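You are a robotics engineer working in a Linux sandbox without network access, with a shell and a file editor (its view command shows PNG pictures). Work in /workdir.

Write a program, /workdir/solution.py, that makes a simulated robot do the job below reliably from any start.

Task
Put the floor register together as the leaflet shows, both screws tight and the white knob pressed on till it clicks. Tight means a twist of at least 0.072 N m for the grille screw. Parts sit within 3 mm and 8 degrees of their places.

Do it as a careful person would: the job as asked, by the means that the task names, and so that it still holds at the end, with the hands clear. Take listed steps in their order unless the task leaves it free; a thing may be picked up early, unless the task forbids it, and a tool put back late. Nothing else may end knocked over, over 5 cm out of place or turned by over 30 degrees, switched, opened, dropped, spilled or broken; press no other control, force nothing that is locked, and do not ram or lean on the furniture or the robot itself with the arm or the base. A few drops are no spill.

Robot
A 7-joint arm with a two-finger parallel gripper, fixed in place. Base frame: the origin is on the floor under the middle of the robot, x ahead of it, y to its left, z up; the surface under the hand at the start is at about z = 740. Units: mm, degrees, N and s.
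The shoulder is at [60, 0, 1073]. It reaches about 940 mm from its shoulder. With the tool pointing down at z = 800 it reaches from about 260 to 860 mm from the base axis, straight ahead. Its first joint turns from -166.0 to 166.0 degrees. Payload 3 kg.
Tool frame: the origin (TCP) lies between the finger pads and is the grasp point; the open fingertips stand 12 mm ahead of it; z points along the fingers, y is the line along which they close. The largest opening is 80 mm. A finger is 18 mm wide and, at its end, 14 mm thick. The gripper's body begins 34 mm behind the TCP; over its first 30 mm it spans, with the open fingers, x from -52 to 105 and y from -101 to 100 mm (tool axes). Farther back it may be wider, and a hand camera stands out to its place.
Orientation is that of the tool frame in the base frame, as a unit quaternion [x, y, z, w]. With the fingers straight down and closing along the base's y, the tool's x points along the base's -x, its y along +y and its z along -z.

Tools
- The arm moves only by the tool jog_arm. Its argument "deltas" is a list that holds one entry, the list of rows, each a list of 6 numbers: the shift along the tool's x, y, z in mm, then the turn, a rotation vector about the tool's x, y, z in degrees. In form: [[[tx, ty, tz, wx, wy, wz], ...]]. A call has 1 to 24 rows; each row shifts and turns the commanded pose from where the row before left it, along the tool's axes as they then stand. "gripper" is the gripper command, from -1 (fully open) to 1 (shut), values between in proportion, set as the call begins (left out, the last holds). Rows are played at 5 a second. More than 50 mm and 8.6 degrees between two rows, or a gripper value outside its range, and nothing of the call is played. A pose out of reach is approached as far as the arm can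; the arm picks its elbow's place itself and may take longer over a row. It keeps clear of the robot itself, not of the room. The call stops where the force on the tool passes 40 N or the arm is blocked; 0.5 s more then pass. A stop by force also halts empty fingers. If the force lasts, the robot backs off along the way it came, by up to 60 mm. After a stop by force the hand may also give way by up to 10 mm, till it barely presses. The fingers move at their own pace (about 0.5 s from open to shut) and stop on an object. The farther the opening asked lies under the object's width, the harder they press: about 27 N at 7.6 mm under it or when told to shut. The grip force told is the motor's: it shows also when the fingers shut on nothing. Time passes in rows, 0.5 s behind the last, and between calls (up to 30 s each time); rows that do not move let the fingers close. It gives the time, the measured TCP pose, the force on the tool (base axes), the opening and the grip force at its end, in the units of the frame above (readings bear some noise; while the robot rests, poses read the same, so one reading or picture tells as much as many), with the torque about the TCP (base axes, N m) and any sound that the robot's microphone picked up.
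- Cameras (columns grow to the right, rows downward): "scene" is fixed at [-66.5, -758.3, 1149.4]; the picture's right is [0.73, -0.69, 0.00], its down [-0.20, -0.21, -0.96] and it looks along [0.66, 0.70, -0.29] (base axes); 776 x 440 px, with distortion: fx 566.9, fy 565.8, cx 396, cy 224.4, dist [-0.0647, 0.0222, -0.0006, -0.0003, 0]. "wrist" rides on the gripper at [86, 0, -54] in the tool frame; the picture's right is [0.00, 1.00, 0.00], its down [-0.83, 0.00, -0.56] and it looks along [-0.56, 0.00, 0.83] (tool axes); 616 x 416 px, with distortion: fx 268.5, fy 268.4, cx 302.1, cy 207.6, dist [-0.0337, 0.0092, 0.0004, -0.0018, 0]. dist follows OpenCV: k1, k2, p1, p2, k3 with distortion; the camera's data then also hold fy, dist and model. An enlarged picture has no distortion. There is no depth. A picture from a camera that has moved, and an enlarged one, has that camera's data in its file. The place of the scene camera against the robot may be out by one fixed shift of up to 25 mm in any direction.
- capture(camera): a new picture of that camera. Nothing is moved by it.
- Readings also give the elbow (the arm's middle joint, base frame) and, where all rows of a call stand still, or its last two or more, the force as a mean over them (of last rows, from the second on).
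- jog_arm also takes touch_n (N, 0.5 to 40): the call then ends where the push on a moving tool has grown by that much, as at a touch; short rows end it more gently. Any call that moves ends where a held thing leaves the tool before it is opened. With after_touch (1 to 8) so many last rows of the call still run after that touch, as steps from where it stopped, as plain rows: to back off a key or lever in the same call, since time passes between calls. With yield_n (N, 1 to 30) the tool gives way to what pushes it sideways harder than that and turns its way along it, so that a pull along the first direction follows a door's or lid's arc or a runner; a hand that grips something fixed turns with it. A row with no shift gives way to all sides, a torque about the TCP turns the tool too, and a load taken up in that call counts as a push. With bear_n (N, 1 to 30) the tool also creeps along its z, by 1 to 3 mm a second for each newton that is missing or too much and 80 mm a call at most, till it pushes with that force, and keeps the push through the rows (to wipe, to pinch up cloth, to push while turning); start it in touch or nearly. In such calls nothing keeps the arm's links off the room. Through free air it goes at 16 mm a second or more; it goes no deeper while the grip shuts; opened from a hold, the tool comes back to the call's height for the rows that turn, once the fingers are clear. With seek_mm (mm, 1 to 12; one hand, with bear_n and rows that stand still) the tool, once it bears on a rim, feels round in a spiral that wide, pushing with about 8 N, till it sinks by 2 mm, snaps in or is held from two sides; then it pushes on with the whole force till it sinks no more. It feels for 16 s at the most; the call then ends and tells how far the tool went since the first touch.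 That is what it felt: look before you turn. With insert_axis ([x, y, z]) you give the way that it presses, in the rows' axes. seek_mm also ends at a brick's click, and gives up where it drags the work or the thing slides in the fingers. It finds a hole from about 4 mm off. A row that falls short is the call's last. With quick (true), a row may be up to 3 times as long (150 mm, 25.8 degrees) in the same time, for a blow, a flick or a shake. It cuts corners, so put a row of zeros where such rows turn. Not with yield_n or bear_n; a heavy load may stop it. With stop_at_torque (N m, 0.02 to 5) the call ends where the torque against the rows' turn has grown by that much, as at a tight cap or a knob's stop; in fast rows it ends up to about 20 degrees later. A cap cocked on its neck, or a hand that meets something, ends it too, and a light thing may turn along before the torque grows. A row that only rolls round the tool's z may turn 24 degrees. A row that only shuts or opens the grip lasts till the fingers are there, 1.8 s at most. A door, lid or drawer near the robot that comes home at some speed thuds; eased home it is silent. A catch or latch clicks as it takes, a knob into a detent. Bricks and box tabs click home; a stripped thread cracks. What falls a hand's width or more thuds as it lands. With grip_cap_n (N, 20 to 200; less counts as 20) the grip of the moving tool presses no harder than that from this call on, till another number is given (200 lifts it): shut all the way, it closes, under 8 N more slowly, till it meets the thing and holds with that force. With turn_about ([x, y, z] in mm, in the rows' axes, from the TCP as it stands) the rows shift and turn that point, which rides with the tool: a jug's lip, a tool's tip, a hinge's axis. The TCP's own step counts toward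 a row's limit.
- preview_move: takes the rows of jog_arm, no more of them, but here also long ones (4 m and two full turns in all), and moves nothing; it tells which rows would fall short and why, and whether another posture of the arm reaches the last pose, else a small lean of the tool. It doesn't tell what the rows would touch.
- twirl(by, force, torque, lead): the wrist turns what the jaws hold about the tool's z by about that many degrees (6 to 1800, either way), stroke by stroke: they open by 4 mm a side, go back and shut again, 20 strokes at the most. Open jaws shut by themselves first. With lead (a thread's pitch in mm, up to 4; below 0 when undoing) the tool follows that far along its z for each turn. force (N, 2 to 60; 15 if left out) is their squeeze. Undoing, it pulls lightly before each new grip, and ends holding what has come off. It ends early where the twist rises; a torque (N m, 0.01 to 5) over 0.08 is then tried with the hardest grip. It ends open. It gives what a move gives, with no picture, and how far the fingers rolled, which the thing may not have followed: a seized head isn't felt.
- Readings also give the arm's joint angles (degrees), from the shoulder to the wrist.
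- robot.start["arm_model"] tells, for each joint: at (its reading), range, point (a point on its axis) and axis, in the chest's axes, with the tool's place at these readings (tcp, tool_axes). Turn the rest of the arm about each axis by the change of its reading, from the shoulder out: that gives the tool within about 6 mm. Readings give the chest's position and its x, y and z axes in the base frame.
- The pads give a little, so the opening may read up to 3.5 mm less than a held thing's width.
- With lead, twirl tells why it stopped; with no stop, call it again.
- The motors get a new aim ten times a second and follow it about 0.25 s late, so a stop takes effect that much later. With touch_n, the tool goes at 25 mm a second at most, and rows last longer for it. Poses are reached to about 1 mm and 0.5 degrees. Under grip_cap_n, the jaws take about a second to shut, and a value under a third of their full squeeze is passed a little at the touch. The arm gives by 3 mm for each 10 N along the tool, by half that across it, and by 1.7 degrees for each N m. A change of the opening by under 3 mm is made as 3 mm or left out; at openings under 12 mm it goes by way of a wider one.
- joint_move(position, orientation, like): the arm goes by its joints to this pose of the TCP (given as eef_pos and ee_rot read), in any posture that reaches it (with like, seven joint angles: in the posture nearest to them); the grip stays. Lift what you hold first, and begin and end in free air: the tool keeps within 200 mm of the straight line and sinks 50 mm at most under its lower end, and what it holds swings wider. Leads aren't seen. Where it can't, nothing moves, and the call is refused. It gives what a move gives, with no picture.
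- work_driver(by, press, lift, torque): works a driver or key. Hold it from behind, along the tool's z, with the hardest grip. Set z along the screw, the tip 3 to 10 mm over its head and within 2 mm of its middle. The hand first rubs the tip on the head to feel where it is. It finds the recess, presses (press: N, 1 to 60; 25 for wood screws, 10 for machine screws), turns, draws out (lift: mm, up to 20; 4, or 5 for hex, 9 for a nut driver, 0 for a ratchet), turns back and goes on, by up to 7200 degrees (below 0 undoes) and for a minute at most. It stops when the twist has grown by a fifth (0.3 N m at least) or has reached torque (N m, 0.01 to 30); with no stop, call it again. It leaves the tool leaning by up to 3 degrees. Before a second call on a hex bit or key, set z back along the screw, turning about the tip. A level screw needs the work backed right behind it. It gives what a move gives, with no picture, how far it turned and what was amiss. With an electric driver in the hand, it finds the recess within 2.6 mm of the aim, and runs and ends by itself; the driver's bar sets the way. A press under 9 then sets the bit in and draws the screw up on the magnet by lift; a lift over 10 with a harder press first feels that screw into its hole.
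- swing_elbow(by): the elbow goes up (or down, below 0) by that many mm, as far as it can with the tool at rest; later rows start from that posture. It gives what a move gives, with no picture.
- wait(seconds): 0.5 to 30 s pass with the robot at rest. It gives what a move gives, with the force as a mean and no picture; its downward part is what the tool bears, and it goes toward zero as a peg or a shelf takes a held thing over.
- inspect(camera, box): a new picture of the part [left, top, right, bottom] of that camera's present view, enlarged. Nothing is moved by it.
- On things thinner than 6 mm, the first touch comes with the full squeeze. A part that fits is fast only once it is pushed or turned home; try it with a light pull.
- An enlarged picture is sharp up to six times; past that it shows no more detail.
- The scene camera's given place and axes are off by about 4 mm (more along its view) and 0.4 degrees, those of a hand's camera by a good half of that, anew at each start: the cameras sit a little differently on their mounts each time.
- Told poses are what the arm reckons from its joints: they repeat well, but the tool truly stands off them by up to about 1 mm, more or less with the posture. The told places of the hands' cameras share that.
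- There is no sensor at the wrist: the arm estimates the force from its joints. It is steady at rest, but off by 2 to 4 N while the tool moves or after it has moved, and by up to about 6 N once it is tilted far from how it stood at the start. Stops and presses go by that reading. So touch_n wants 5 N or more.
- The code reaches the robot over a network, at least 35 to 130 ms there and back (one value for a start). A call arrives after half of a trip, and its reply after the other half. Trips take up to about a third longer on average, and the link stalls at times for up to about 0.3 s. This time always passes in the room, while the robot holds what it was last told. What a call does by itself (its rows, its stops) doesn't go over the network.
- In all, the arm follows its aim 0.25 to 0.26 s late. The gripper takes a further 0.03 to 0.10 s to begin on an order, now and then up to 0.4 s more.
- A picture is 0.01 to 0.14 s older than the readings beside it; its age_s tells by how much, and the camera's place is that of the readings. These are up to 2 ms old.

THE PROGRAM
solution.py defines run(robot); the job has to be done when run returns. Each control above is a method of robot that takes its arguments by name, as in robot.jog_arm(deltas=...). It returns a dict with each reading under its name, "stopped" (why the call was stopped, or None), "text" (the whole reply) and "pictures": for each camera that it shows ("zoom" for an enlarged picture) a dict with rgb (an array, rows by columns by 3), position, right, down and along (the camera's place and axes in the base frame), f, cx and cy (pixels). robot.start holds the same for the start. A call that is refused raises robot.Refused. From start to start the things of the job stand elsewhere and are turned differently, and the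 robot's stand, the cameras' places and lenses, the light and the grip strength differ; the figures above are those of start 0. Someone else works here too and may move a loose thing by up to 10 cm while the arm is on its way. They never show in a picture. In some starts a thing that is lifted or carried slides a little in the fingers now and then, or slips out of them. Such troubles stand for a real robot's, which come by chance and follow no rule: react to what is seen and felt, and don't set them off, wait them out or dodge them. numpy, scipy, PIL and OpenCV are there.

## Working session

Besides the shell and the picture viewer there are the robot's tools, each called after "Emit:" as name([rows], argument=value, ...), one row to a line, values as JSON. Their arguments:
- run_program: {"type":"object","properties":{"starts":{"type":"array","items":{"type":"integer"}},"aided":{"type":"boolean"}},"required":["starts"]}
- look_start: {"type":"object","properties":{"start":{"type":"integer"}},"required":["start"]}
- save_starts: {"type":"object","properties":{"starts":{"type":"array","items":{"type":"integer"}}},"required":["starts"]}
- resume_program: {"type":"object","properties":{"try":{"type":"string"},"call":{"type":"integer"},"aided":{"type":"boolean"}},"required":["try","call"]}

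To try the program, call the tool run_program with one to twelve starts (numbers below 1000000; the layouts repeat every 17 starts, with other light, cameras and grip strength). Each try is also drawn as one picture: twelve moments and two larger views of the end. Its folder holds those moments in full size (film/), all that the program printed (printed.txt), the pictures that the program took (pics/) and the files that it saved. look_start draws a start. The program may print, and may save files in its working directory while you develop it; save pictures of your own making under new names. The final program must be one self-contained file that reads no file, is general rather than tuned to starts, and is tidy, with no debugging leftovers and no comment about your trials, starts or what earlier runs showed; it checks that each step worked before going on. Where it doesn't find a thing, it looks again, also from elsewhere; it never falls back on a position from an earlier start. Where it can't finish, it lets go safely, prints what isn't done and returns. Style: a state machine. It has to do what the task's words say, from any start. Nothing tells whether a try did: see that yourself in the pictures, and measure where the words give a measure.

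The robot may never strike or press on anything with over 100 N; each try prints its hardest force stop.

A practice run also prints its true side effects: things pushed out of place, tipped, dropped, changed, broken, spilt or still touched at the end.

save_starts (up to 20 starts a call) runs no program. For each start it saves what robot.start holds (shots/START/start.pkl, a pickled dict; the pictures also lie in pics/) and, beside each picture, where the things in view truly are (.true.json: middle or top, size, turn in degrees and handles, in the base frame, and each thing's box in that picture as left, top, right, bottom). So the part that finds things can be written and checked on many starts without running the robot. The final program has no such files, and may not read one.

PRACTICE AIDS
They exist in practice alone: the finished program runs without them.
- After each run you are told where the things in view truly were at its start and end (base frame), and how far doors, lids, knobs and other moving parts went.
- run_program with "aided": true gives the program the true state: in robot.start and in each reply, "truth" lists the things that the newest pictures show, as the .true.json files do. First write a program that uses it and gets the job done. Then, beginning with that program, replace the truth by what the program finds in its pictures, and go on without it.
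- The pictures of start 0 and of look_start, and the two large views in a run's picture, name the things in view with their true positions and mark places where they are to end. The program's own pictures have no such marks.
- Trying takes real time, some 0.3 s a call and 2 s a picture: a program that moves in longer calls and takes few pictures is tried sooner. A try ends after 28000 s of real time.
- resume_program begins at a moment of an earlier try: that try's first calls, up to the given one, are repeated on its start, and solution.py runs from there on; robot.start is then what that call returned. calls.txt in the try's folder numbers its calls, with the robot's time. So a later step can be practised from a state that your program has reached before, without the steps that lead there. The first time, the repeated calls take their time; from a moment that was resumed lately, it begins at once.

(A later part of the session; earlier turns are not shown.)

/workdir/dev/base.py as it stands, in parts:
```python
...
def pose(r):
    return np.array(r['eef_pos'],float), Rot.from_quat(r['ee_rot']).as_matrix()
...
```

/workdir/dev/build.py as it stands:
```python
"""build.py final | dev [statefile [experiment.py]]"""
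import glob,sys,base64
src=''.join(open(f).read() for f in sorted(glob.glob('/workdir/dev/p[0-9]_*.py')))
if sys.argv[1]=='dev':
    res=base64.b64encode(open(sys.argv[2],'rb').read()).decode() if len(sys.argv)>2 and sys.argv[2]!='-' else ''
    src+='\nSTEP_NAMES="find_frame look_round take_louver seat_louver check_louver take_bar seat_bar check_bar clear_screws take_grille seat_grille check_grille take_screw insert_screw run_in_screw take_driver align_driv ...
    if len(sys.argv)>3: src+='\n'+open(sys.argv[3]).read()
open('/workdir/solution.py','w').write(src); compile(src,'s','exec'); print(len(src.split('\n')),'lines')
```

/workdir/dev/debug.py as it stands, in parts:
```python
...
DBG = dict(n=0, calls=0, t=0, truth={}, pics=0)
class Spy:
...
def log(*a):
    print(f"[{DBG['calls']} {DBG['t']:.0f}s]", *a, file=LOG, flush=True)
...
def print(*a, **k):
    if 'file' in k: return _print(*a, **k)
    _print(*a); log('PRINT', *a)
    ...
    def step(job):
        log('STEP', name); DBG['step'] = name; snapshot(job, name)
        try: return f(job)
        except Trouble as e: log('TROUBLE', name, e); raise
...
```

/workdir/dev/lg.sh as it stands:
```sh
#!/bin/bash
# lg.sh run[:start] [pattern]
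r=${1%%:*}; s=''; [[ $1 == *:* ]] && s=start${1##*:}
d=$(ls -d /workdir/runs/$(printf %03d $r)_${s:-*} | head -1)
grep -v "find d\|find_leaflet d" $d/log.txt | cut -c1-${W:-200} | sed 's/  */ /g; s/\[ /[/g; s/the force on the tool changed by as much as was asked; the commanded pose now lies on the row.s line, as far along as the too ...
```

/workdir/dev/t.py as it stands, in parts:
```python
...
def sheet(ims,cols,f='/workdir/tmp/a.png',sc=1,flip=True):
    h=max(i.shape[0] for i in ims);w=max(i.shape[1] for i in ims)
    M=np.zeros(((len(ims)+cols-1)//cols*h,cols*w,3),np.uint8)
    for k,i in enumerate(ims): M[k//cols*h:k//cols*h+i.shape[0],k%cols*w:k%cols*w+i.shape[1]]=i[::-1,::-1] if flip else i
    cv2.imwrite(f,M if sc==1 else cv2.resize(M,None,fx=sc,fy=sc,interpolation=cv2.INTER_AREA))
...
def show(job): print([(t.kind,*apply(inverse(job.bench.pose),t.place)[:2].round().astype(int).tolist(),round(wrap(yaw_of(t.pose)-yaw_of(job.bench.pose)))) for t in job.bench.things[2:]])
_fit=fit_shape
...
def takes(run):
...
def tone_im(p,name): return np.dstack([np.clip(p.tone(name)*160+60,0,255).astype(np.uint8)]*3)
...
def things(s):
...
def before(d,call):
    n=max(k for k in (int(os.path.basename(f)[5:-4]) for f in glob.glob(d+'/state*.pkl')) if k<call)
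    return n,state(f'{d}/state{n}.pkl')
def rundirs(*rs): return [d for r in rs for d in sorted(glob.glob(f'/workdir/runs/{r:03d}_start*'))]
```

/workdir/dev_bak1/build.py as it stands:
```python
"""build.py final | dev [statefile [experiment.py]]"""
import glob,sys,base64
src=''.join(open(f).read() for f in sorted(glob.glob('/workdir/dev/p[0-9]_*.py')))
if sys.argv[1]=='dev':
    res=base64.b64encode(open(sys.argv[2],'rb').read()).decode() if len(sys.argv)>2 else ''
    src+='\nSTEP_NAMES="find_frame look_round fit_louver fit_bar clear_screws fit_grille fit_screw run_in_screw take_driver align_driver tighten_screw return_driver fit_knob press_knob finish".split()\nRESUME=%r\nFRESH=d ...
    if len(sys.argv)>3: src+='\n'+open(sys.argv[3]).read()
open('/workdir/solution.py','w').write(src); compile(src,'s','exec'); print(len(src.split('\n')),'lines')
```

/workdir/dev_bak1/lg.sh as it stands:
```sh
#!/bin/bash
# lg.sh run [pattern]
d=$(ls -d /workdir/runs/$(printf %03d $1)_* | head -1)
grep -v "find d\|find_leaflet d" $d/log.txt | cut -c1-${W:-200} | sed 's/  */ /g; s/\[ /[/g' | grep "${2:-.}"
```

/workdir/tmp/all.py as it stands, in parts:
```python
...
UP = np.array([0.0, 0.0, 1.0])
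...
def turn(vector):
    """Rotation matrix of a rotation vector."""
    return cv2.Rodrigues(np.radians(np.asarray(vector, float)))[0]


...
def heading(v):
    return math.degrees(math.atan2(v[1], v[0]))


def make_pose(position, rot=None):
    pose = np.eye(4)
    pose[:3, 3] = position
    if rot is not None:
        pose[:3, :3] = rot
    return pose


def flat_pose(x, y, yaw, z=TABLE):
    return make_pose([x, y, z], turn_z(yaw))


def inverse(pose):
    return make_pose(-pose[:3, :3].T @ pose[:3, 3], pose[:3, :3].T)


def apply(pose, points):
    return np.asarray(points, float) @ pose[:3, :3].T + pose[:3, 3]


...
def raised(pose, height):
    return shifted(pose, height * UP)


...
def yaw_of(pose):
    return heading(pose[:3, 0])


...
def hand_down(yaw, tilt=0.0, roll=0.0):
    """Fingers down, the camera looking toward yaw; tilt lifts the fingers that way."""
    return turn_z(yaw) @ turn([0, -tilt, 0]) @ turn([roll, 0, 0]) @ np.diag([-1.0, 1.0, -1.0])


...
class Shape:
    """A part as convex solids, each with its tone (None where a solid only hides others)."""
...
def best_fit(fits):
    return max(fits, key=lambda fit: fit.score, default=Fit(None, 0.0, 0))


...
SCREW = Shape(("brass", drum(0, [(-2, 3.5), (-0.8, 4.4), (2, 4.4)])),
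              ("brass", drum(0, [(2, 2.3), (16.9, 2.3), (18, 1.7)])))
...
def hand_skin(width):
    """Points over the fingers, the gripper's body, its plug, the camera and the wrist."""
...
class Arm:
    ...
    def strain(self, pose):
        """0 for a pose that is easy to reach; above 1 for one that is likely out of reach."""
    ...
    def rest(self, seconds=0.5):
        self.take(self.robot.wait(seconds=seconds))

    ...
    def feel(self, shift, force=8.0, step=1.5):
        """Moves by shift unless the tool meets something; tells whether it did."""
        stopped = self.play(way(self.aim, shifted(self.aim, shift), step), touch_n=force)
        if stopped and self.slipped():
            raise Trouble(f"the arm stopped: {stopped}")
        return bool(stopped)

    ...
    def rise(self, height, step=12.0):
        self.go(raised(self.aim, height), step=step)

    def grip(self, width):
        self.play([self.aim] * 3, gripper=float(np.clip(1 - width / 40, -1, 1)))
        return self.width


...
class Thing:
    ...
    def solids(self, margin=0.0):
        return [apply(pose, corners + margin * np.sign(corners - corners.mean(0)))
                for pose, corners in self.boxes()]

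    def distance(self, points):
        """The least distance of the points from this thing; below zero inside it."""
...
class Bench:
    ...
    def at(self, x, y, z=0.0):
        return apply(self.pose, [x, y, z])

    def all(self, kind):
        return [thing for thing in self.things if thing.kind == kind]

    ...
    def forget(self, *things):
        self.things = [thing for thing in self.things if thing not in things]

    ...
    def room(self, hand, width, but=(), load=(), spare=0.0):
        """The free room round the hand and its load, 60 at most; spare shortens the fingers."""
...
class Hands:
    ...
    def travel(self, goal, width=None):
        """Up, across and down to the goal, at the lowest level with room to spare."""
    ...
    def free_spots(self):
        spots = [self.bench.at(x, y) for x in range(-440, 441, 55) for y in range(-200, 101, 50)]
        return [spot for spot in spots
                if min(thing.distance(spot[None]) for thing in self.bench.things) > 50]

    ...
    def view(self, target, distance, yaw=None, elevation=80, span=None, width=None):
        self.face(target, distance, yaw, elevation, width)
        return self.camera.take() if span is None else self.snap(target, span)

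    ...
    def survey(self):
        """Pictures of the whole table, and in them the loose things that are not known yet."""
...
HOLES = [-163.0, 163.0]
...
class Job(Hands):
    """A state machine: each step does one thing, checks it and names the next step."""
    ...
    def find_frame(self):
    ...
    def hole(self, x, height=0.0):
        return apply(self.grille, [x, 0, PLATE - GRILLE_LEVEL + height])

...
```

```bash
cd /workdir && cat > dev/ev.sh <<'E'
#!/bin/bash
# events of a batch
for d in /workdir/runs/$(printf %03d $1)_start${2:-*}; do s=${d##*start}; echo "== $s"; W=300 /workdir/dev/lg.sh $1:$s | grep "left the tool\|passed its limit\|thud\|STEP\|TROUBLE\|Traceback\|Error" | awk '/STEP/{st=$4;next} /PRINT/{next} /TROUBLE.*arm stopped/{next} {print st, $0}' | sed 's/the commanded pose is now the measured one//; s/(the readings are from after the stop)//; s/jog_arm//; s/the force on the tool passed its limit at/LIMIT/; s/the held thing left the tool/LEFT/; s/stopped in//; s/ TROUBLE [a-z_]*//; s/  */ /g' | head -${N:-9} | cut -c1-${C:-140}; done
E
chmod +x dev/ev.sh; N=12 dev/ev.sh 44
```

```text
== 136
seat_louver [53 95s] {} -> row 10: LEFT; [593.5 234.8 848.3] F [-1.1 1.4 0.1] w 0.0 
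seat_louver [64 116s] {} -> row 21: LEFT; [600.3 25.4 850.6] F [-0.3 3.1 -0.4] w 0.0 
seat_louver [147 251s] the louver does not go down into its notches
seat_louver [175 285s] the louver does not go down into its notches
seat_louver [218 352s] the louver does not go down into its notches
seat_louver [245 389s] the louver does not go down into its notches
seat_louver [286 454s] the louver does not go down into its notches
seat_louver [314 492s] the louver does not go down into its notches
seat_louver [357 562s] the louver does not go down into its notches
== 137
seat_louver [32 60s] the louver does not sit in the fingers as it should
take_louver [123 207s] {} -> row 5: LEFT; [640. 314.8 783. ] F [-1. -1.4 -3. ] w 0.0 
seat_grille [288 504s] the grille does not sit in the fingers as it should
seat_grille [294 513s] the grille does not sit in the fingers as it should
run_in_screw [412 903s] twirl {'by': 1800, 'force': 15} -> LIMIT 40 N ; [544.7 213.4 813.7] F [-1. -1.5 -0.2] w 7.9 ... torque: [0.26, 0.14,
run_in_screw [413 904s] {} -> row 5: LEFT; [545.7 213.3 843.6] F [1. -1.3 -2.4] w 0.7 
run_in_screw [420 975s] twirl {'by': 1800, 'force': 15} -> LIMIT 40 N ; [544.5 212.8 814.4] F [-1. -2.6 2.1] w 7.9 ... torque: [0.15, 0.06, 
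tighten_screw [550 1341s] {} -> row 5: LEFT; [544.6 255.5 1001.3] F [0.8 -0.1 -1.4] w 0.0 
take_driver [575 1385s] no driver in sight
take_driver [600 1434s] no driver in sight
take_driver [625 1482s] no driver in sight
take_driver [650 1531s] no driver in sight
== 138
run_in_screw [374 788s] {'touch_n': 6} -> row 12: LIMIT 40 N ; [544.7 313.3 813.7] F [-0.3 1.1 -0.4] w 23.7 
take_driver [391 945s] {} -> row 3: LIMIT 40 N ; [345. -146.8 755.4] F [-1.8 1.6 -1.6] w 49.7 
== 139
take_screw [279 487s] the fingers missed the screw
take_screw [389 804s] the fingers missed the screw
take_screw [418 862s] {'touch_n': 6} -> row 11: LIMIT 40 N ; [269.8 -181.3 755.7] F [0.8 -0.4 1.4] w 17.8 
take_screw [423 873s] {} -> row 3: LIMIT 40 N ; [429.9 -133.6 771.6] F [1.6 -0.1 -0.2] w 7.3 
insert_screw [466 943s] the screw does not sit in the fingers as it should
run_in_screw [516 1042s] twirl {'by': 1800, 'force': 15} -> LIMIT 40 N ; [536.5 -234.5 813.8] F [-0.4 -0.6 0.9] w 15.0 ... torque: [0.09, 0.
run_in_screw [527 1103s] twirl {'by': np.float64(1470.0617948685306), 'force': 15} -> LIMIT 40 N ; [535.6 -234.4 813.5] F [0. -0.2 0.1] w 15
run_in_screw [539 1154s] twirl {'by': np.float64(574.0980842946897), 'force': 15} -> LIMIT 40 N ; [535.3 -234.2 814.1] F [0.7 -0.6 0.1] w 14
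align_driver [554 1183s] {} -> row 4: LEFT; [59.6 -438.2 865.6] F [0.5 0.4 -1. ] w 0.0 
take_driver [588 1252s] the arm did not reach its pose
take_driver [599 1278s] the arm did not reach its pose
take_driver [610 1305s] the arm did not reach its pose
== 140
run_in_screw [386 815s] twirl {'by': 1800, 'force': 15} -> LIMIT 40 N ; [594.5 212.4 817.6] F [1.8 -1. -1.2] w 15.0 ... mean force: [-0.6, -
take_screw [434 878s] no screw in sight
take_screw [484 943s] no screw in sight
take_screw [525 991s] no screw in sight
take_screw [566 1038s] no screw in sight
take_screw [616 1102s] no screw in sight
== 142
take_screw [321 672s] {'touch_n': 6} -> row 11: LIMIT 40 N ; [415.8 -204.4 754.3] F [1.2 -2.4 -0.9] w 20.8 
run_in_screw [377 879s] twirl {'by': np.float64(1170.0), 'force': 15} -> LIMIT 40 N ; [544.7 214.2 814.1] F [-0.1 -1.3 0.5] w 14.9 ... torqu
== 143
run_in_screw [357 770s] twirl {'by': 1800, 'force': 15} -> LIMIT 40 N ; [375.6 536.1 813.5] F [-1.6 -0.8 0.8] w 8.3 ... torque: [0.12, -0.03
run_in_screw [358 771s] {} -> row 4: LEFT; [375.9 536.5 843.9] F [-3.2 -2.1 -1.5] w 0.0 
run_in_screw [370 839s] twirl {'by': 1800, 'force': 15} -> LIMIT 40 N ; [375.7 535.7 813.7] F [-1.5 -0.2 -0.2] w 7.9 ... torque: [0.03, -0.0
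run_in_screw [371 840s] {} -> row 3: LEFT; [375.4 535.6 841.5] F [-1.3 -0.4 -1.4] w 0.5 
run_in_screw [378 857s] twirl {'by': 1800, 'force': 15} -> LIMIT 40 N ; [375.6 536.3 813.5] F [-1.8 -1.6 0.6] w 7.9 ... torque: [0.14, -0.11
run_in_screw [379 858s] {} -> row 3: LEFT; [376. 536.9 841.5] F [-1.3 -2.8 0. ] w 0.7 
take_driver [395 938s] the driver cannot be gripped
take_driver [400 944s] the driver cannot be gripped
take_driver [405 950s] the driver cannot be gripped
take_driver [410 956s] the driver cannot be gripped
take_driver [415 962s] the driver cannot be gripped
take_driver [420 968s] the driver cannot be gripped
== 144
seat_louver [102 178s] {} -> row 12: LEFT; [581.2 48.1 848. ] F [-0.9 -0.1 -0.2] w 0.0 
seat_louver [163 276s] the louver does not go down into its notches
seat_louver [190 318s] the louver does not go down into its notches
seat_louver [193 326s] {} -> row 21: LEFT; [488.3 470.5 781.7] F [-0.9 0.9 -0.3] w 0.0 
seat_louver [230 388s] the louver does not go down into its notches
seat_louver [264 438s] the louver does not go down into its notches
seat_louver [281 467s] {} -> row 4: LEFT; [673.7 441.5 849.7] F [-0.2 -0.1 -0.3] w 0.0 
seat_louver [336 559s] the louver does not go down into its notches
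seat_louver [381 633s] the louver does not go down into its notches
== 145
take_louver [143 252s] the fingers missed the louver
take_screw [366 781s] {'touch_n': 6} -> row 11: LIMIT 40 N ; [392.2 166.5 752.4] F [0.8 -0.5 1.1] w 17.9 
take_screw [431 911s] something is in the way of the screw
take_screw [474 994s] the arm did not reach its pose
== 146
seat_louver [148 223s] the louver does not go down into its notches
seat_louver [186 265s] the louver does not go down into its notches
seat_louver [190 272s] {} -> row 3: LIMIT 50 N ; [407.7 344.3 768.5] F [-1.5 -0.9 3.9] w 11.5 
seat_louver [193 277s] {} -> row 5: LIMIT 52 N ; [406.2 342.9 768.3] F [0.9 0.3 0.5] w 11.5 
seat_louver [197 283s] {} -> row 3: LIMIT 50 N ; [408.7 344.6 768.2] F [0.4 -0.1 1. ] w 11.5 
seat_louver [201 289s] the louver does not sit in the fingers as it should
seat_louver [207 296s] the louver does not sit in the fingers as it should
seat_louver [211 303s] {} -> row 3: LIMIT 55 N ; [408.2 344.4 768.1] F [1.3 -1.8 4.3] w 11.5 
seat_louver [215 309s] {} -> row 3: LIMIT 48 N ; [408.2 343.7 767.9] F [1.6 0.2 2.2] w 11.5 
seat_louver [219 315s] {} -> row 3: LIMIT 48 N ; [409. 344.3 767.9] F [0.2 0.6 0.8] w 11.5 
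seat_louver [223 321s] the louver does not sit in the fingers as it should
seat_louver [229 328s] the louver does not sit in the fingers as it should
== 147
seat_louver [106 164s] the louver does not go down into its notches
seat_louver [112 171s] the louver does not sit in the fingers as it should
take_louver [192 301s] the louver is not where it was
seat_louver [243 387s] {} -> row 4: LEFT; [592.6 91.9 849.6] F [0. 0.9 1. ] w 0.0 
insert_screw [398 684s] {} -> row 11: LEFT; thud [559.8 -51.3 849.8] F [1.8 1.6 -1.6] w 0.0 
run_in_screw [514 1126s] twirl {'by': np.float64(1160.0), 'force': 15} -> LIMIT 48 N ; [375.7 -394.4 814.4] F [0.2 2.1 1.8] w 7.5 ... torque
run_in_screw [515 1127s] {} -> row 4: LEFT; [375.1 -394.3 843.1] F [0.9 2.3 1.2] w 0.3 
run_in_screw [522 1140s] {} -> row 1: LIMIT 40 N ; [375.4 -394. 814.6] F [0.3 2.3 1.7] w 24.3 
align_driver [555 1260s] {} -> row 6: LEFT; [188.2 -389.7 922.8] F [0.6 2.6 -1.4] w 0.0 
== 158
take_louver [146 240s] no louver can be gripped
take_louver [163 266s] no louver can be gripped
take_louver [173 285s] no louver can be gripped
take_louver [189 308s] no louver can be gripped
take_louver [199 326s] no louver can be gripped
take_louver [215 350s] no louver can be gripped
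take_louver [225 370s] no louver can be gripped
```

```bash
cd /workdir && W=170 dev/lg.sh 44:140 | sed -n '/STEP clear_screws/,$p' | grep "STEP\|locate \|HEAD\|twirl\|depth" | head -24; echo; W=170 dev/lg.sh 44:145 | sed -n '/STEP clear_screws/,$p' | grep "STEP\|locate \|grip\|TROUBLE" | head -40
```

```text
[201 349s] STEP clear_screws
[212 364s] locate [210.75 -10.63 6. ] -> (array([215.05, -5.87, 4.39]), array([-0.87, 0.48, -0.16]))
[218 373s] locate [21.75 95.63 6. ] -> (array([24.57, 90.37, 4.54]), array([0.85, 0.5 , -0.17]))
[234 404s] STEP clear_screws
[248 433s] STEP clear_screws
[248 433s] STEP take_grille
[260 456s] STEP seat_grille
[276 481s] STEP check_grille
[279 487s] STEP take_screw
[285 499s] locate [379.45 -101.06 3.23] -> (array([385.08, -100.47, 4.4 ]), array([-0.17, 0.97, -0.17]))
[296 518s] STEP insert_screw
[308 540s] depth 11.591284189180328 [-0.33 -0.09 -11.59]
[311 544s] STEP run_in_screw
[316 614s] twirl {'by': 1800, 'force': 15} -> None [594.5 -114.1 813.4] F [0. -1.4 -1.6] w 15.7 ... mean force: [0.1, -1.08, -1.56] | torque: [0.11, -0.01, -0.0
[317 689s] twirl {'by': np.float64(1160.0), 'force': 15} -> None [594.6 -114. 813.6] F [-0.1 -1.3 -0.8] w 15.0 ... mean force: [-0.19, -1.2, -0.75] | torque: [0.
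[322 698s] fit#78 HEAD measure_head[0.68, 0.69, 0.45] d [2.07 -0.96 -0.43 0. 0. 0. ] score 0.69 n 108 at [594.01 -113.59 803.43] 0.0
[325 702s] fit#79 HEAD measure_head[0.72, 0.71, 0.44] d [0.91 -0.48 0.33 0. 0. 0. ] score 0.72 n 107 at [594.78 -113.11 802.09] 0.0
[325 702s] STEP take_screw
[331 714s] locate [-215.74 101.19 3.54] -> (array([-217.96, 100.12, 4.83]), array([0.31, -0.94, -0.17]))
[342 731s] STEP insert_screw
[354 752s] depth 5.759582646565718 [-0.18 -0.03 -5.76]
[363 764s] depth 5.79601040018008 [0.87 0.2 -5.8 ]
[372 775s] depth 5.018387553657476 [-0.36 1.4 -5.02]
[377 783s] depth 11.402259133635084 [0.19 -0.63 -11.4 ]

[233 412s] STEP clear_screws
[244 429s] locate [203.63 -203.25 6. ] -> (array([200.25, -199.78, 3.33]), array([-0.43, -0.89, -0.15]))
[250 440s] locate [88.63 -147.75 6. ] -> (array([86.43, -150.16, 3.28]), array([0.58, -0.24, 0.78]))
[250 440s] STEP take_grille
[262 461s] grip 0 -> 22.0 23.7
[263 464s] STEP seat_grille
[274 484s] grip 34 -> 33.8 0.1
[276 488s] STEP check_grille
[279 494s] STEP take_screw
[285 505s] locate [206.04 -202.56 2.36] -> (array([200.22, -200.14, 3.58]), array([-0.43, -0.89, -0.17]))
[289 512s] grip 18 -> 17.9 0.1
[295 522s] grip 0 -> 8.0 24.4
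[296 523s] STEP insert_screw
[313 555s] grip 18 -> 17.9 0.0
[315 558s] STEP run_in_screw
[331 710s] STEP take_screw
[337 722s] locate [87.96 -146.39 8.35] -> (array([85.74, -152.17, 1.44]), array([-0.01, 0.01, 1. ]))
[346 738s] grip 0 -> 8.0 23.9
[351 751s] grip 20.0 -> 19.8 0.1
[353 754s] STEP take_screw
[360 768s] locate [-164.83 -150.88 10.7 ] -> (array([-165.32, -151.2 , 0.97]), array([-0.03, 0.01, 1. ]))
[367 783s] grip 0 -> 8.0 24.3
[373 797s] grip 20.0 -> 19.8 0.1
[375 800s] STEP take_screw
[382 814s] locate [-164.62 -150.1 10.7 ] -> (array([-165.37, -150.51, 0.62]), array([-0.01, 0.01, 1. ]))
[388 827s] grip 0 -> 8.0 23.8
[393 840s] grip 20.0 -> 20.1 0.2
[395 843s] STEP take_screw
[402 856s] locate [-220.14 -149.74 10.7 ] -> (array([-220.42, -150.17, 0.53]), array([-0.01, 0.01, 1. ]))
[408 869s] grip 0 -> 8.0 23.9
[413 878s] grip 20.0 -> 20.1 0.1
[415 881s] STEP take_screw
[422 895s] locate [-219.96 -150.62 10.7 ] -> (array([-219.81, -150.83, 0.64]), array([-0.01, 0.01, 1. ]))
[431 911s] TROUBLE take_screw something is in the way of the screw
[433 914s] STEP take_screw
[444 932s] locate [-217.37 -153.25 6. ] -> (array([-219.98, -150.64, 0.3 ]), array([-0. , 0.02, 1. ]))
[450 943s] locate [-220.08 -150.66 6.8 ] -> (array([-219.8 , -150.66, 0.7 ]), array([-0.01, 0.01, 1. ]))
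[456 956s] grip 0 -> 8.0 23.9
[461 968s] grip 20.0 -> 19.8 0.0
[463 972s] STEP take_screw
```

```bash
cd /workdir && W=170 dev/lg.sh 44:139 | sed -n '/STEP clear_screws/,/STEP insert_screw/p' | grep "STEP\|locate \|grip\|TROUBLE\|feel" | head -30; echo ...; W=170 dev/lg.sh 44:139 | awk -F'[][ ]' '$2>370 && $2<470' | grep "STEP\|locate \|grip\|TROUBLE\|feel\|check_hold"; python3 - <<'E'
exec(open('/workdir/dev/t.py').read())
for s in (140,):
    F=[t for t in things(s) if t['name']=='register frame'][0]; F=flat_pose(*F['centre'][:2],F['yaw'])
    print([(t['name'],apply(inverse(F),t['centre']).round()) for t in things(s) if t['name'] in('grille screw','leaflet')])
E
```

```text
[217 369s] STEP clear_screws
[229 388s] locate [-9. -223.5 6. ] -> (array([-9.08, -219.54, 4.95]), array([0.02, -0. , 1. ]))
[236 402s] locate [148.37 115.75 6. ] -> (array([152.85, 122.4 , 3.03]), array([0.11, 0.98, -0.16]))
[236 402s] STEP take_grille
[244 418s] feel [-0. -0. -57.46] False h 18.0 aim [-0.78 -1.07 0.21] F [0.2, -0.6, 2.1]
[247 421s] grip 0 -> 21.7 40.6
[248 424s] STEP seat_grille
[256 439s] feel [-0. -0. -14.] False h 64.3 aim [0.74 1.87 2.58] F [1.6, -3.0, 4.2]
[257 442s] grip 34 -> 33.9 0.1
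[259 444s] STEP check_grille
[262 450s] STEP take_screw
[269 464s] locate [-9.15 -219.45 11.45] -> (array([-9.15, -219.05, 0.79]), array([-0. , -0.01, 1. ]))
[273 477s] feel [-0. -0. -31.] False h 28.0 aim [-0.4 -1.56 0.37] F [0.5, 0.3, 1.5]
[276 482s] feel [-0. -0. -16.5] True h 14.9 aim [0. 0. 0.] F [1.0, 0.5, 1.5]
[277 483s] grip 0 -> 2.8 40.9
[278 485s] grip 17.8 -> 17.8 0.0
[279 487s] TROUBLE take_screw the fingers missed the screw
[281 490s] STEP take_screw
[287 499s] locate [147.83 118.4 2.01] -> (array([152.93, 122.04, 3.72]), array([0.12, 0.98, -0.18]))
[290 507s] feel [-0. -0. -31.] False h 28.6 aim [-0.32 1.13 1.04] F [1.0, -2.0, 0.5]
[294 513s] feel [-0. -0. -16.5] True h 14.9 aim [0. 0. 0.] F [1.0, 0.6, 1.9]
[296 517s] feel [6.35 -6.38 -0. ] False h 16.4 aim [-0.34 0.83 -0.15] F [-0.6, 0.4, 0.2]
[297 518s] feel [-0. -0. -2.5] False h 15.0 aim [-0.6 0.61 0.94] F [-0.4, -0.3, 2.3]
[298 519s] grip 0 -> 8.0 41.1
[302 529s] feel [-0. -0. -20.] True h 16.6 aim [0. 0. 0.] F [0.4, -0.6, 1.4]
[303 530s] grip 20.0 -> 19.9 0.0
[305 533s] STEP take_screw
[311 542s] locate [271.06 48.03 2.69] -> (array([277.33, 50.12, 3. ]), array([0.75, 0.63, -0.19]))
[316 551s] grip 18 -> 17.8 0.0
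[318 554s] feel [-0. -0. -21.] False h 26.8 aim [-0.18 0.31 -0.92] F [0.3, -0.6, 2.7]
...
[372 765s] locate [-12. -226.5 6. ] -> (array([-12.25, -222.51, 0.81]), array([-0. , -0.01, 1. ]))
[380 784s] locate [-12.21 -222.48 7.31] -> (array([-11.9 , -222.39, 1.21]), array([0. , -0.01, 1. ]))
[384 795s] feel [-0. -0. -31.] False h 27.9 aim [-0.22 0.1 0.32] F [1.9, 1.5, 0.0]
[386 799s] feel [-0. -0. -16.5] True h 15.1 aim [0. 0. 0.] F [1.6, 0.6, 0.5]
[387 800s] grip 0 -> 3.1 40.8
[388 802s] grip 17.8 -> 17.8 0.0
[389 804s] TROUBLE take_screw the fingers missed the screw
[391 807s] STEP take_screw
[403 826s] locate [-12. -233.5 6. ] -> (array([-11.97, -228.66, 0.91]), array([-0. , -0.01, 1. ]))
[411 846s] locate [-11.92 -228.62 7.41] -> (array([-11.98, -228.97, 0.75]), array([-0. , -0.01, 1. ]))
[415 857s] feel [-0. -0. -31.] False h 27.6 aim [-0.73 1.54 -0.23] F [1.1, 0.1, 1.9]
[418 862s] feel [-0. -0. -16.5] True h 15.7 aim [0. 0. 0.] F [0.8, -0.4, 1.4]
[419 864s] grip 0 -> 7.3 41.2
[423 873s] TROUBLE take_screw the arm stopped: stopped in row 3: the force on the tool passed its limit at 40 N (the readings are from after the stop); the commanded pose
[428 882s] feel [-0. -0. -20.] True h 29.3 aim [0. 0. 0.] F [1.1, 0.2, 0.0]
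[429 883s] grip 19.3 -> 19.6 0.1
[431 886s] STEP take_screw
[438 900s] locate [-161.05 -147.49 20.68] -> (array([-158.88, -142.98, 3.32]), array([-0.13, -0.98, -0.15]))
[442 907s] grip 18 -> 17.5 0.2
[444 909s] feel [-0. -0. -21.] False h 27.7 aim [0.36 0.03 0.55] F [-0.6, -0.3, 2.8]
[448 916s] feel [-0. -0. -16.5] True h 15.4 aim [0. 0. 0.] F [-0.7, -0.7, 2.3]
[449 917s] grip 0 -> 7.7 41.2
[450 919s] STEP insert_screw
[460 935s] fit#88 ? check_hold[1.0, 1.0, 0.45, 1.0] d [-0.8 0.15 0.1 0. 9.66 0.4 ] score 1.00 n 105 at [535.02 -234.14 810.85] 44.0
[463 940s] feel [-0. -0. -17.] True h 83.8 aim [0. 0. 0.] F [-0.5, 1.2, 1.3]
[466 943s] fit#90 ? check_hold[0.78, 0.7, 0.45, 0.69] d [0.51 -0.02 0.12 0. -1.43 -0.09] score 0.78 n 107 at [536.3 -234.62 809.45] -131.5
[466 943s] TROUBLE insert_screw the screw does not sit in the fingers as it should
[468 946s] STEP insert_screw
[('grille screw', array([211., -13.,   3.])), ('grille screw', array([21., 98.,  3.])), ('leaflet', array([ 67., 254., 133.]))]
```

```bash
cd /workdir && for s in 137 138 139 140 142 143 145 147; do echo $s $(dev/lg.sh 44:$s HEAD | sed 's/.*fit#\([0-9]*\) HEAD \(.\).*score \([^ ]*\) .* \([0-9.]*\) *\] .*/\1\2:\3(\4)/'); done; python3 - <<'E'
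exec(open('/workdir/dev/t.py').read())
ims=[]
for d in rundirs(44):
    if d[-3:] not in('140','142','147'): continue
    T=[p for p in takes(d) if p.step=='run_in_screw']
    for p in T[:2 if d[-3:]=='140' else 1]: ims+=[p.rgb[90:330,150:470,::-1],tone_im(p,'brass')[90:330,150:470]]
sheet(ims,4)
E
```

```text
137 87m:0.93(802.63) 93m:0.80(815.73) 94m:0.86(815.54) 95m:0.61(812.54) 96m:0.77(816.09) 99t:0.84(802.63) 101t:0.82(802.63) 103t:1.00(816.09) 105t:1.00(815.21) 107t:1.00(815.14)
138 76m:0.91(802.66) 83m:0.91(802.58) 87t:1.00(802.66) 89t:1.00(802.58)
139 80m:0.87(802.74) 100m:0.87(806.27) 101m:0.83(804.28) 102m:0.87(803.72)
140 78m:0.69(803.43) 79m:0.72(802.09) 91m:0.72(806.51) 92m:0.72(806.21)
142 80m:0.91(803.09) 87m:0.81(802.75) 90t:0.87(803.09) 92t:0.98(802.75) 94t:0.97() 96t:1.00() 98t:1.00() 100t:1.00()
143 75m:0.92(803.44) 81m:0.91(802.64)
145 84m:0.87(803.73)
147 103m:0.88(803.36) 110m:0.96(804.28) 111m:0.97(803.38) 120t:0.98(803.38) 122t:1.00(803.36)
```

View /workdir/tmp/a.png

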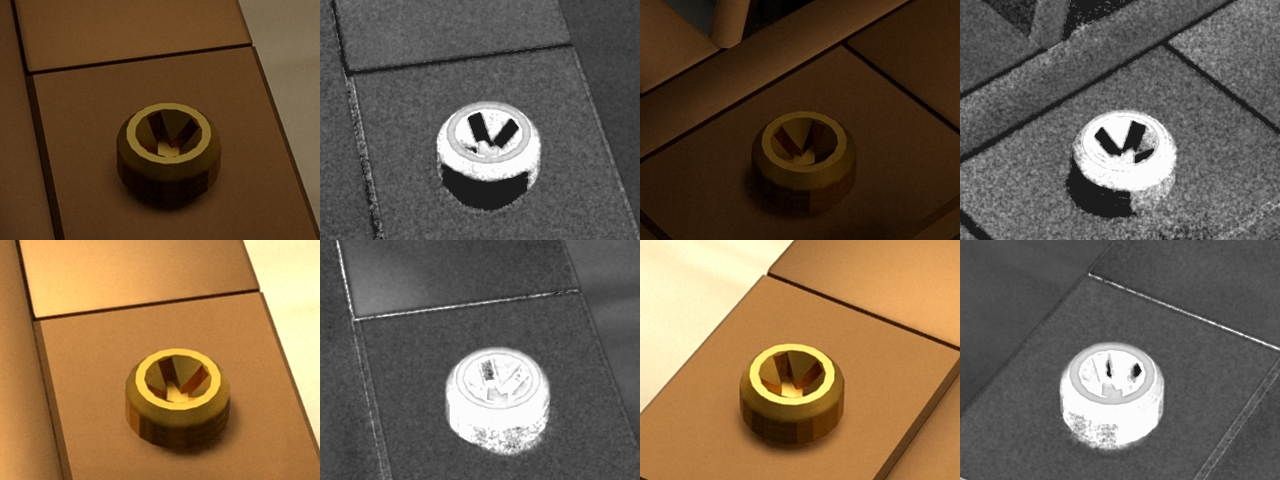

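```bash
cd /workdir && cat > tmp/d.py <<'E'
exec(open('/workdir/dev/t.py').read())
H=Shape(SCREW.solids[0],sharp=lambda q:q[:,0]<0)
for d in rundirs(44):
    o=d[-3:]
    for p in takes(d):
        if p.step=='run_in_screw' or p.step=='insert_screw' and p.size[0]/p.focal[0]<.42:
            n,job=before(d,p.call)
            x=min(HOLES,key=lambda x:np.linalg.norm(job.hole(x)-p.eye)); m=job.hole(x)
            if x in job.loose_heads: m[:2]=job.loose_heads[x][:2]
            f=best_fit(_fit(H,[p],make_pose(m+h*UP,turn([0,90,0])),(3,.5,.5,0,0,0),3) for h in (2,4.5,7))
            o+=f' {p.step[0]}{f.score:.2f}({f.pose[2,3]:.1f})'
    if len(o)>3: print(o)
d='/workdir/runs/044_start143'; n,job=before(d,400); show(job)
dr=job.bench.all('driver')[0]
for tilt in (-40,-32,-24,-12,0):
    g=make_pose(apply(dr.pose,[4,0,0]),hand_down(yaw_of(dr.pose)+180,tilt))
    print(tilt,job.arm.strain(g),job.bench.room(g,50,[dr]),[(t.kind,round(t.distance(apply(g,hand_skin(50))))) for t in job.bench.things if t.distance(apply(g,hand_skin(50)))<5])
E
python3 tmp/d.py; W=200 dev/lg.sh 44:138 | sed -n '/STEP take_driver/,/STEP align/p' | head -16;  W=200 dev/lg.sh 44:139 | awk -F'[][ ]' '$2>=554 && $2<600' | grep -v "^\[.* fit.*find" | head
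```

```text
137 i0.63(799.0) r1.00(802.4) i0.45(805.2) r0.40(812.0) r0.46(811.9) r0.45(811.8) r1.00(815.0)
138 i0.37(807.2) r1.00(802.4) i0.40(806.4) r1.00(802.3)
139 i0.38(805.7) r1.00(802.5) i0.57(798.7) i0.55(798.7) r1.00(806.1) r1.00(803.9) r1.00(803.0)
140 i0.53(807.3) i0.53(806.5) r1.00(803.2) r0.98(802.1) i0.73(804.5) i0.68(801.7) i0.73(802.5) i0.70(801.6) i0.64(801.6) r1.00(806.4) r1.00(806.2)
142 i0.42(805.9) r1.00(802.8) i0.53(804.8) r0.85(802.8)
143 i0.28(806.9) r1.00(803.3) i0.61(805.8) r1.00(802.5)
145 i0.29(806.4) r1.00(803.5)
147 i0.51(805.1) r1.00(803.1) i0.44(802.2) r1.00(804.0) r1.00(802.8)
[('leaflet', 8, 165, 3), ('driver', 299, -110, -4), ('knob', 339, 121, 0), ('block', 290, -56, 0), ('stand', 326, 51, 1), ('tie bar', -1, 0, 0), ('grille', 0, 0, 0), ('head', 163, 0, 45), ('head', -163, -1, 45)]
-40 0 -4.062724360747666 [('driver', 3), ('block', -4)]
-32 0 -3.936364566299858 [('driver', 4), ('block', -4)]
-24 0 -3.961872599154276 [('block', -4)]
-12 0 -3.9274013029510115 [('block', -4)]
0 0 -3.9728540233976446 [('block', -4)]
[382 926s] STEP take_driver
[385 931s] fit#84 DRIVER_CAPS refit d [-1.62 1.27 0. -0. 0. -0.89] score 0.79 n 101 at [345.46 -143.34 756.2 ] -83.5
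[389 942s] feel [-0. -0. -57.] False h 15.9 aim [3.27 -1.76 -1.4 ] F [-2.6, 0.7, -1.1]
[391 945s] jog_arm {} -> stopped in row 3: the force on the tool passed its limit at 40 N (the readings are from after the stop); the commanded pose is now the measured one [345. -146.8 755.4]
[391 945s] TROUBLE take_driver the arm stopped: stopped in row 3: the force on the tool passed its limit at 40 N (the readings are from after the stop); the commanded pose is now the measured one
[391 945s] PRINT take_driver: the arm stopped: stopped in row 3: the force on the tool passed its limit at 40 N (the readings are from after the stop); the commanded pose is now the measured one
[393 948s] STEP take_driver
[397 955s] fit#85 DRIVER_CAPS refit d [0.17 0.37 0. -0. -0. 0.04] score 0.82 n 100 at [345.84 -143.47 756.2 ] -83.4
[401 966s] feel [-0. -0. -57.] False h 18.4 aim [0.89 0.37 -0.13] F [-1.3, 0.1, -0.3]
[402 968s] settle 1 miss [0.78 0.06 -0.09 0.04 0. 0.07] aim [0.78 0.06 -0.09] j [24. 23. -37. 157. -108. 26. 1.]
[403 969s] grip 0 -> 32.9 30.4
[404 971s] STEP align_driver
[554 1183s] jog_arm {} -> stopped in row 4: the held thing left the tool; the commanded pose is now the measured one [59.6 -438.2 865.6] F [0.5 0.4 -1. ] w 0.0 
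[554 1183s] TROUBLE align_driver the arm stopped: stopped in row 4: the held thing left the tool; the commanded pose is now the measured one
[554 1183s] PRINT align_driver: the arm stopped: stopped in row 4: the held thing left the tool; the commanded pose is now the measured one
[556 1186s] STEP take_driver
[571 1208s] SURVEY [('knob', 207, -37, 0), ('block', 291, -54, 0), ('stand', 354, 167, 9), ('tie bar', 1, 0, 0), ('grille', 0, -1, 0), ('head', 163, -1, 135), ('head', -163, 0, 135), ('leaflet', -11, 
[580 1229s] SURVEY [('knob', 207, -37, 0), ('block', 291, -54, 0), ('stand', 354, 167, 9), ('tie bar', 1, 0, 0), ('grille', 0, -1, 0), ('head', 163, -1, 135), ('head', -163, 0, 135), ('leaflet', -11, 
[583 1238s] fit#108 DRIVER_CAPS refit d [0.65 1.08 -0. -0. 0. -0.12] score 0.79 n 53 at [-51.73 -411.21 756.38] -81.9
[587 1250s] feel [-0. -0. -57.] False h 49.3 aim [-16.5 -0.57 25.12] F [0.1, 0.7, 0.3]
[588 1252s] TROUBLE take_driver the arm did not reach its pose
[588 1252s] PRINT take_driver: the arm did not reach its pose
```

```bash
cd /workdir && cat > dev/x_knob.py <<'E'
def run(robot):
    robot=Spy(robot); job=Job(robot); job.find_frame(); job.survey(); arm=job.arm; rng=np.random.default_rng(int(time.time()*1000)%100000); R=[]
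    def true(): return [t for t in DBG['truth'] if t['name']=='slide knob']
    knob=job.bench.all('knob')[0]; job.bench.forget(knob); place=knob.place+9*UP
    g=job.bench.all('grille')[0]; spots=sorted(job.free_spots(),key=lambda s:np.linalg.norm(s-job.bench.at(250,-30))); yaw=heading(place)
    try:
      for k in range(5):
        t=35
        grasp=make_pose(place+(7 if k<4 else 7)*UP,hand_down(yaw,t))
        job.travel(raised(grasp,50),width=40); arm.feel(-50*UP,8,5); arm.grip(0); arm.rise(40)
        spot=spots[0]+UP*(24 if k!=1 else 40) if k<3 else apply(g.pose,[rng.uniform(-100,100),rng.uniform(0,30),11+32])
        y=heading(spot)+rng.uniform(-10,60)
        job.travel(make_pose(spot+5*UP,hand_down(y,-40))); arm.grip(40); arm.rise(40); arm.rest(2)
        DBG['step']=('knob',k); place=spot*[1,1,0]+[0,0,750]
        for aside,el in ((0,88),(50,60),(-50,60)):
            job.view(place,200,heading(place)+aside,el,span=90 if el>80 else 40,width=80)
            if true(): place=np.array(true()[0]['centre'],float)
        R.append((k,true())); log(k,true()); pickle.dump(R,open('truth.pkl','wb')); yaw=y
    except Exception: log(traceback.format_exc())
E
python3 dev/build.py dev - dev/x_knob.py
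```

```text
2043 lines
```

Emit:
run_program(starts=[140,138,142], aided=true)

```text
start 140: the program ran to its end; ended at 52 s after 24 calls; force stops 1, the hardest at 55 N; side effects: fr knob is still touched; picture: runs/045_start140/film.png
truly, at the start (base frame, mm): louver middle [452.0, 280.0, 750.0], turned -73.0 degrees; louver middle [816.0, 320.0, 750.0], turned -112.0 degrees; louver middle [704.0, 212.0, 750.0], turned 8.0 degrees; louver middle [588.0, 479.0, 750.0], turned 61.0 degrees; louver middle [390.0, 404.0, 750.0], turned -105.0 degrees; louver middle [601.0, 319.0, 750.0], turned -34.0 degrees; louver middle [387.0, 514.0, 750.0], turned -180.0 degrees; tie bar middle [669.0, -301.0, 772.0], turned -96.0 degrees; floor grille middle [416.0, 12.0, 745.0], turned -96.0 degrees; grille screw middle [582.0, -162.0, 743.0], turned 92.0 degrees; slide knob middle [598.0, -258.0, 749.0], turned 163.0 degrees
truly, at the end (base frame, mm): louver middle [452.0, 280.0, 750.0], turned -73.0 degrees; louver middle [816.0, 320.0, 750.0], turned -112.0 degrees; louver middle [704.0, 212.0, 750.0], turned 8.0 degrees; louver middle [588.0, 479.0, 750.0], turned 61.0 degrees; louver middle [390.0, 404.0, 750.0], turned -105.0 degrees; louver middle [601.0, 319.0, 750.0], turned -34.0 degrees; louver middle [387.0, 514.0, 750.0], turned -180.0 degrees; tie bar middle [675.0, -300.0, 772.0], turned -96.0 degrees; floor grille middle [416.0, 12.0, 745.0], turned -96.0 degrees; grille screw middle [693.0, 29.0, 743.0], turned -29.0 degrees; grille screw middle [582.0, -162.0, 743.0], turned 92.0 degrees; slide knob middle [588.0, -340.0, 774.0], turned -131.0 degrees; slotted block middle [672.0, -301.0, 749.0], turned -96.0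 degrees; screw block middle [540.0, -240.0, 749.0], turned -90.0 degrees; cross screwdriver middle [380.0, -302.0, 755.0], turned -96.0 degrees; register frame middle [595.0, 50.0, 768.0], turned -90.0 degrees

start 138: the program ran to its end; ended at 218 s after 107 calls; force stops 0; side effects: none; picture: runs/045_start138/film.png
truly, at the start (base frame, mm): louver middle [400.0, 371.0, 750.0], turned -86.0 degrees; louver middle [385.0, 452.0, 750.0], turned 114.0 degrees; louver middle [459.0, 553.0, 750.0], turned -114.0 degrees; louver middle [331.0, 647.0, 750.0], turned 40.0 degrees; louver middle [656.0, 413.0, 750.0], turned 1.0 degrees; louver middle [559.0, 446.0, 750.0], turned -11.0 degrees; louver middle [683.0, 534.0, 750.0], turned 97.0 degrees; tie bar middle [571.0, -212.0, 772.0], turned -94.0 degrees; floor grille middle [372.0, 134.0, 745.0], turned -85.0 degrees; grille screw middle [682.0, -288.0, 743.0], turned -21.0 degrees; grille screw middle [647.0, -189.0, 743.0], turned 84.0 degrees; slide knob middle [419.0, -240.0, 749.0], turned -44.0 degrees; screw block middle [490.0, -140.0, 749.0], turned -90.0 degrees; register frame middle [545.0, 150.0, 768.0], turned -90.0 degrees; leaflet middle [762.0, 49.0, 873.0], turned -87.0 degrees; slotted block middle [571.0, -212.0, 749.0], turned -94.0 degrees
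truly, at the end (base frame, mm): louver middle [400.0, 371.0, 750.0], turned -86.0 degrees; louver middle [385.0, 452.0, 750.0], turned 114.0 degrees; louver middle [459.0, 553.0, 750.0], turned -114.0 degrees; louver middle [331.0, 647.0, 750.0], turned 40.0 degrees; louver middle [656.0, 413.0, 750.0], turned 1.0 degrees; louver middle [559.0, 446.0, 750.0], turned -11.0 degrees; louver middle [683.0, 534.0, 750.0], turned 97.0 degrees; tie bar middle [571.0, -212.0, 772.0], turned -94.0 degrees; floor grille middle [372.0, 135.0, 745.0], turned -85.0 degrees; grille screw middle [682.0, -288.0, 743.0], turned -21.0 degrees; grille screw middle [647.0, -189.0, 743.0], turned 84.0 degrees; slide knob middle [334.0, 150.0, 750.0], turned 102.0 degrees; register frame middle [545.0, 150.0, 768.0], turned -90.0 degrees; screw block middle [490.0, -141.0, 749.0], turned -89.0 degrees; cross screwdriver middle [356.0, -223.0, 755.0], turned -84.0 degrees; leaflet middle [762.0, 49.0, 873.0], turned -87.0 degrees

start 142: the program ran to its end; ended at 209 s after 105 calls; force stops 0; side effects: none; picture: runs/045_start142/film.png
truly, at the start (base frame, mm): louver middle [448.0, 351.0, 750.0], turned -100.0 degrees; louver middle [357.0, 564.0, 750.0], turned -111.0 degrees; louver middle [329.0, 402.0, 750.0], turned -40.0 degrees; louver middle [487.0, 564.0, 750.0], turned -134.0 degrees; louver middle [573.0, 296.0, 750.0], turned 36.0 degrees; louver middle [695.0, 282.0, 750.0], turned 7.0 degrees; louver middle [689.0, 482.0, 750.0], turned 70.0 degrees; tie bar middle [572.0, -301.0, 772.0], turned -92.0 degrees; floor grille middle [379.0, 60.0, 745.0], turned -84.0 degrees; grille screw middle [412.0, -202.0, 743.0], turned -157.0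 degrees; grille screw middle [691.0, -310.0, 743.0], turned -70.0 degrees; slide knob middle [631.0, -438.0, 749.0], turned 149.0 degrees; register frame middle [545.0, 50.0, 768.0], turned -90.0 degrees
truly, at the end (base frame, mm): louver middle [448.0, 351.0, 750.0], turned -100.0 degrees; louver middle [357.0, 564.0, 750.0], turned -111.0 degrees; louver middle [329.0, 402.0, 750.0], turned -40.0 degrees; louver middle [487.0, 564.0, 750.0], turned -134.0 degrees; louver middle [573.0, 296.0, 750.0], turned 36.0 degrees; louver middle [695.0, 282.0, 750.0], turned 7.0 degrees; louver middle [689.0, 482.0, 750.0], turned 70.0 degrees; tie bar middle [570.0, -300.0, 772.0], turned -92.0 degrees; floor grille middle [379.0, 60.0, 745.0], turned -84.0 degrees; grille screw middle [411.0, -202.0, 743.0], turned -151.0 degrees; grille screw middle [691.0, -310.0, 743.0], turned -70.0 degrees; slide knob middle [489.0, -184.0, 749.0], turned -83.0 degrees; screw block middle [490.0, -239.0, 749.0], turned -90.0 degrees; slotted block middle [570.0, -300.0, 749.0], turned -92.0 degrees; cross screwdriver middle [405.0, -334.0, 755.0], turned -110.0 degrees; register frame middle [545.0, 50.0, 768.0], turned -90.0 degrees
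```

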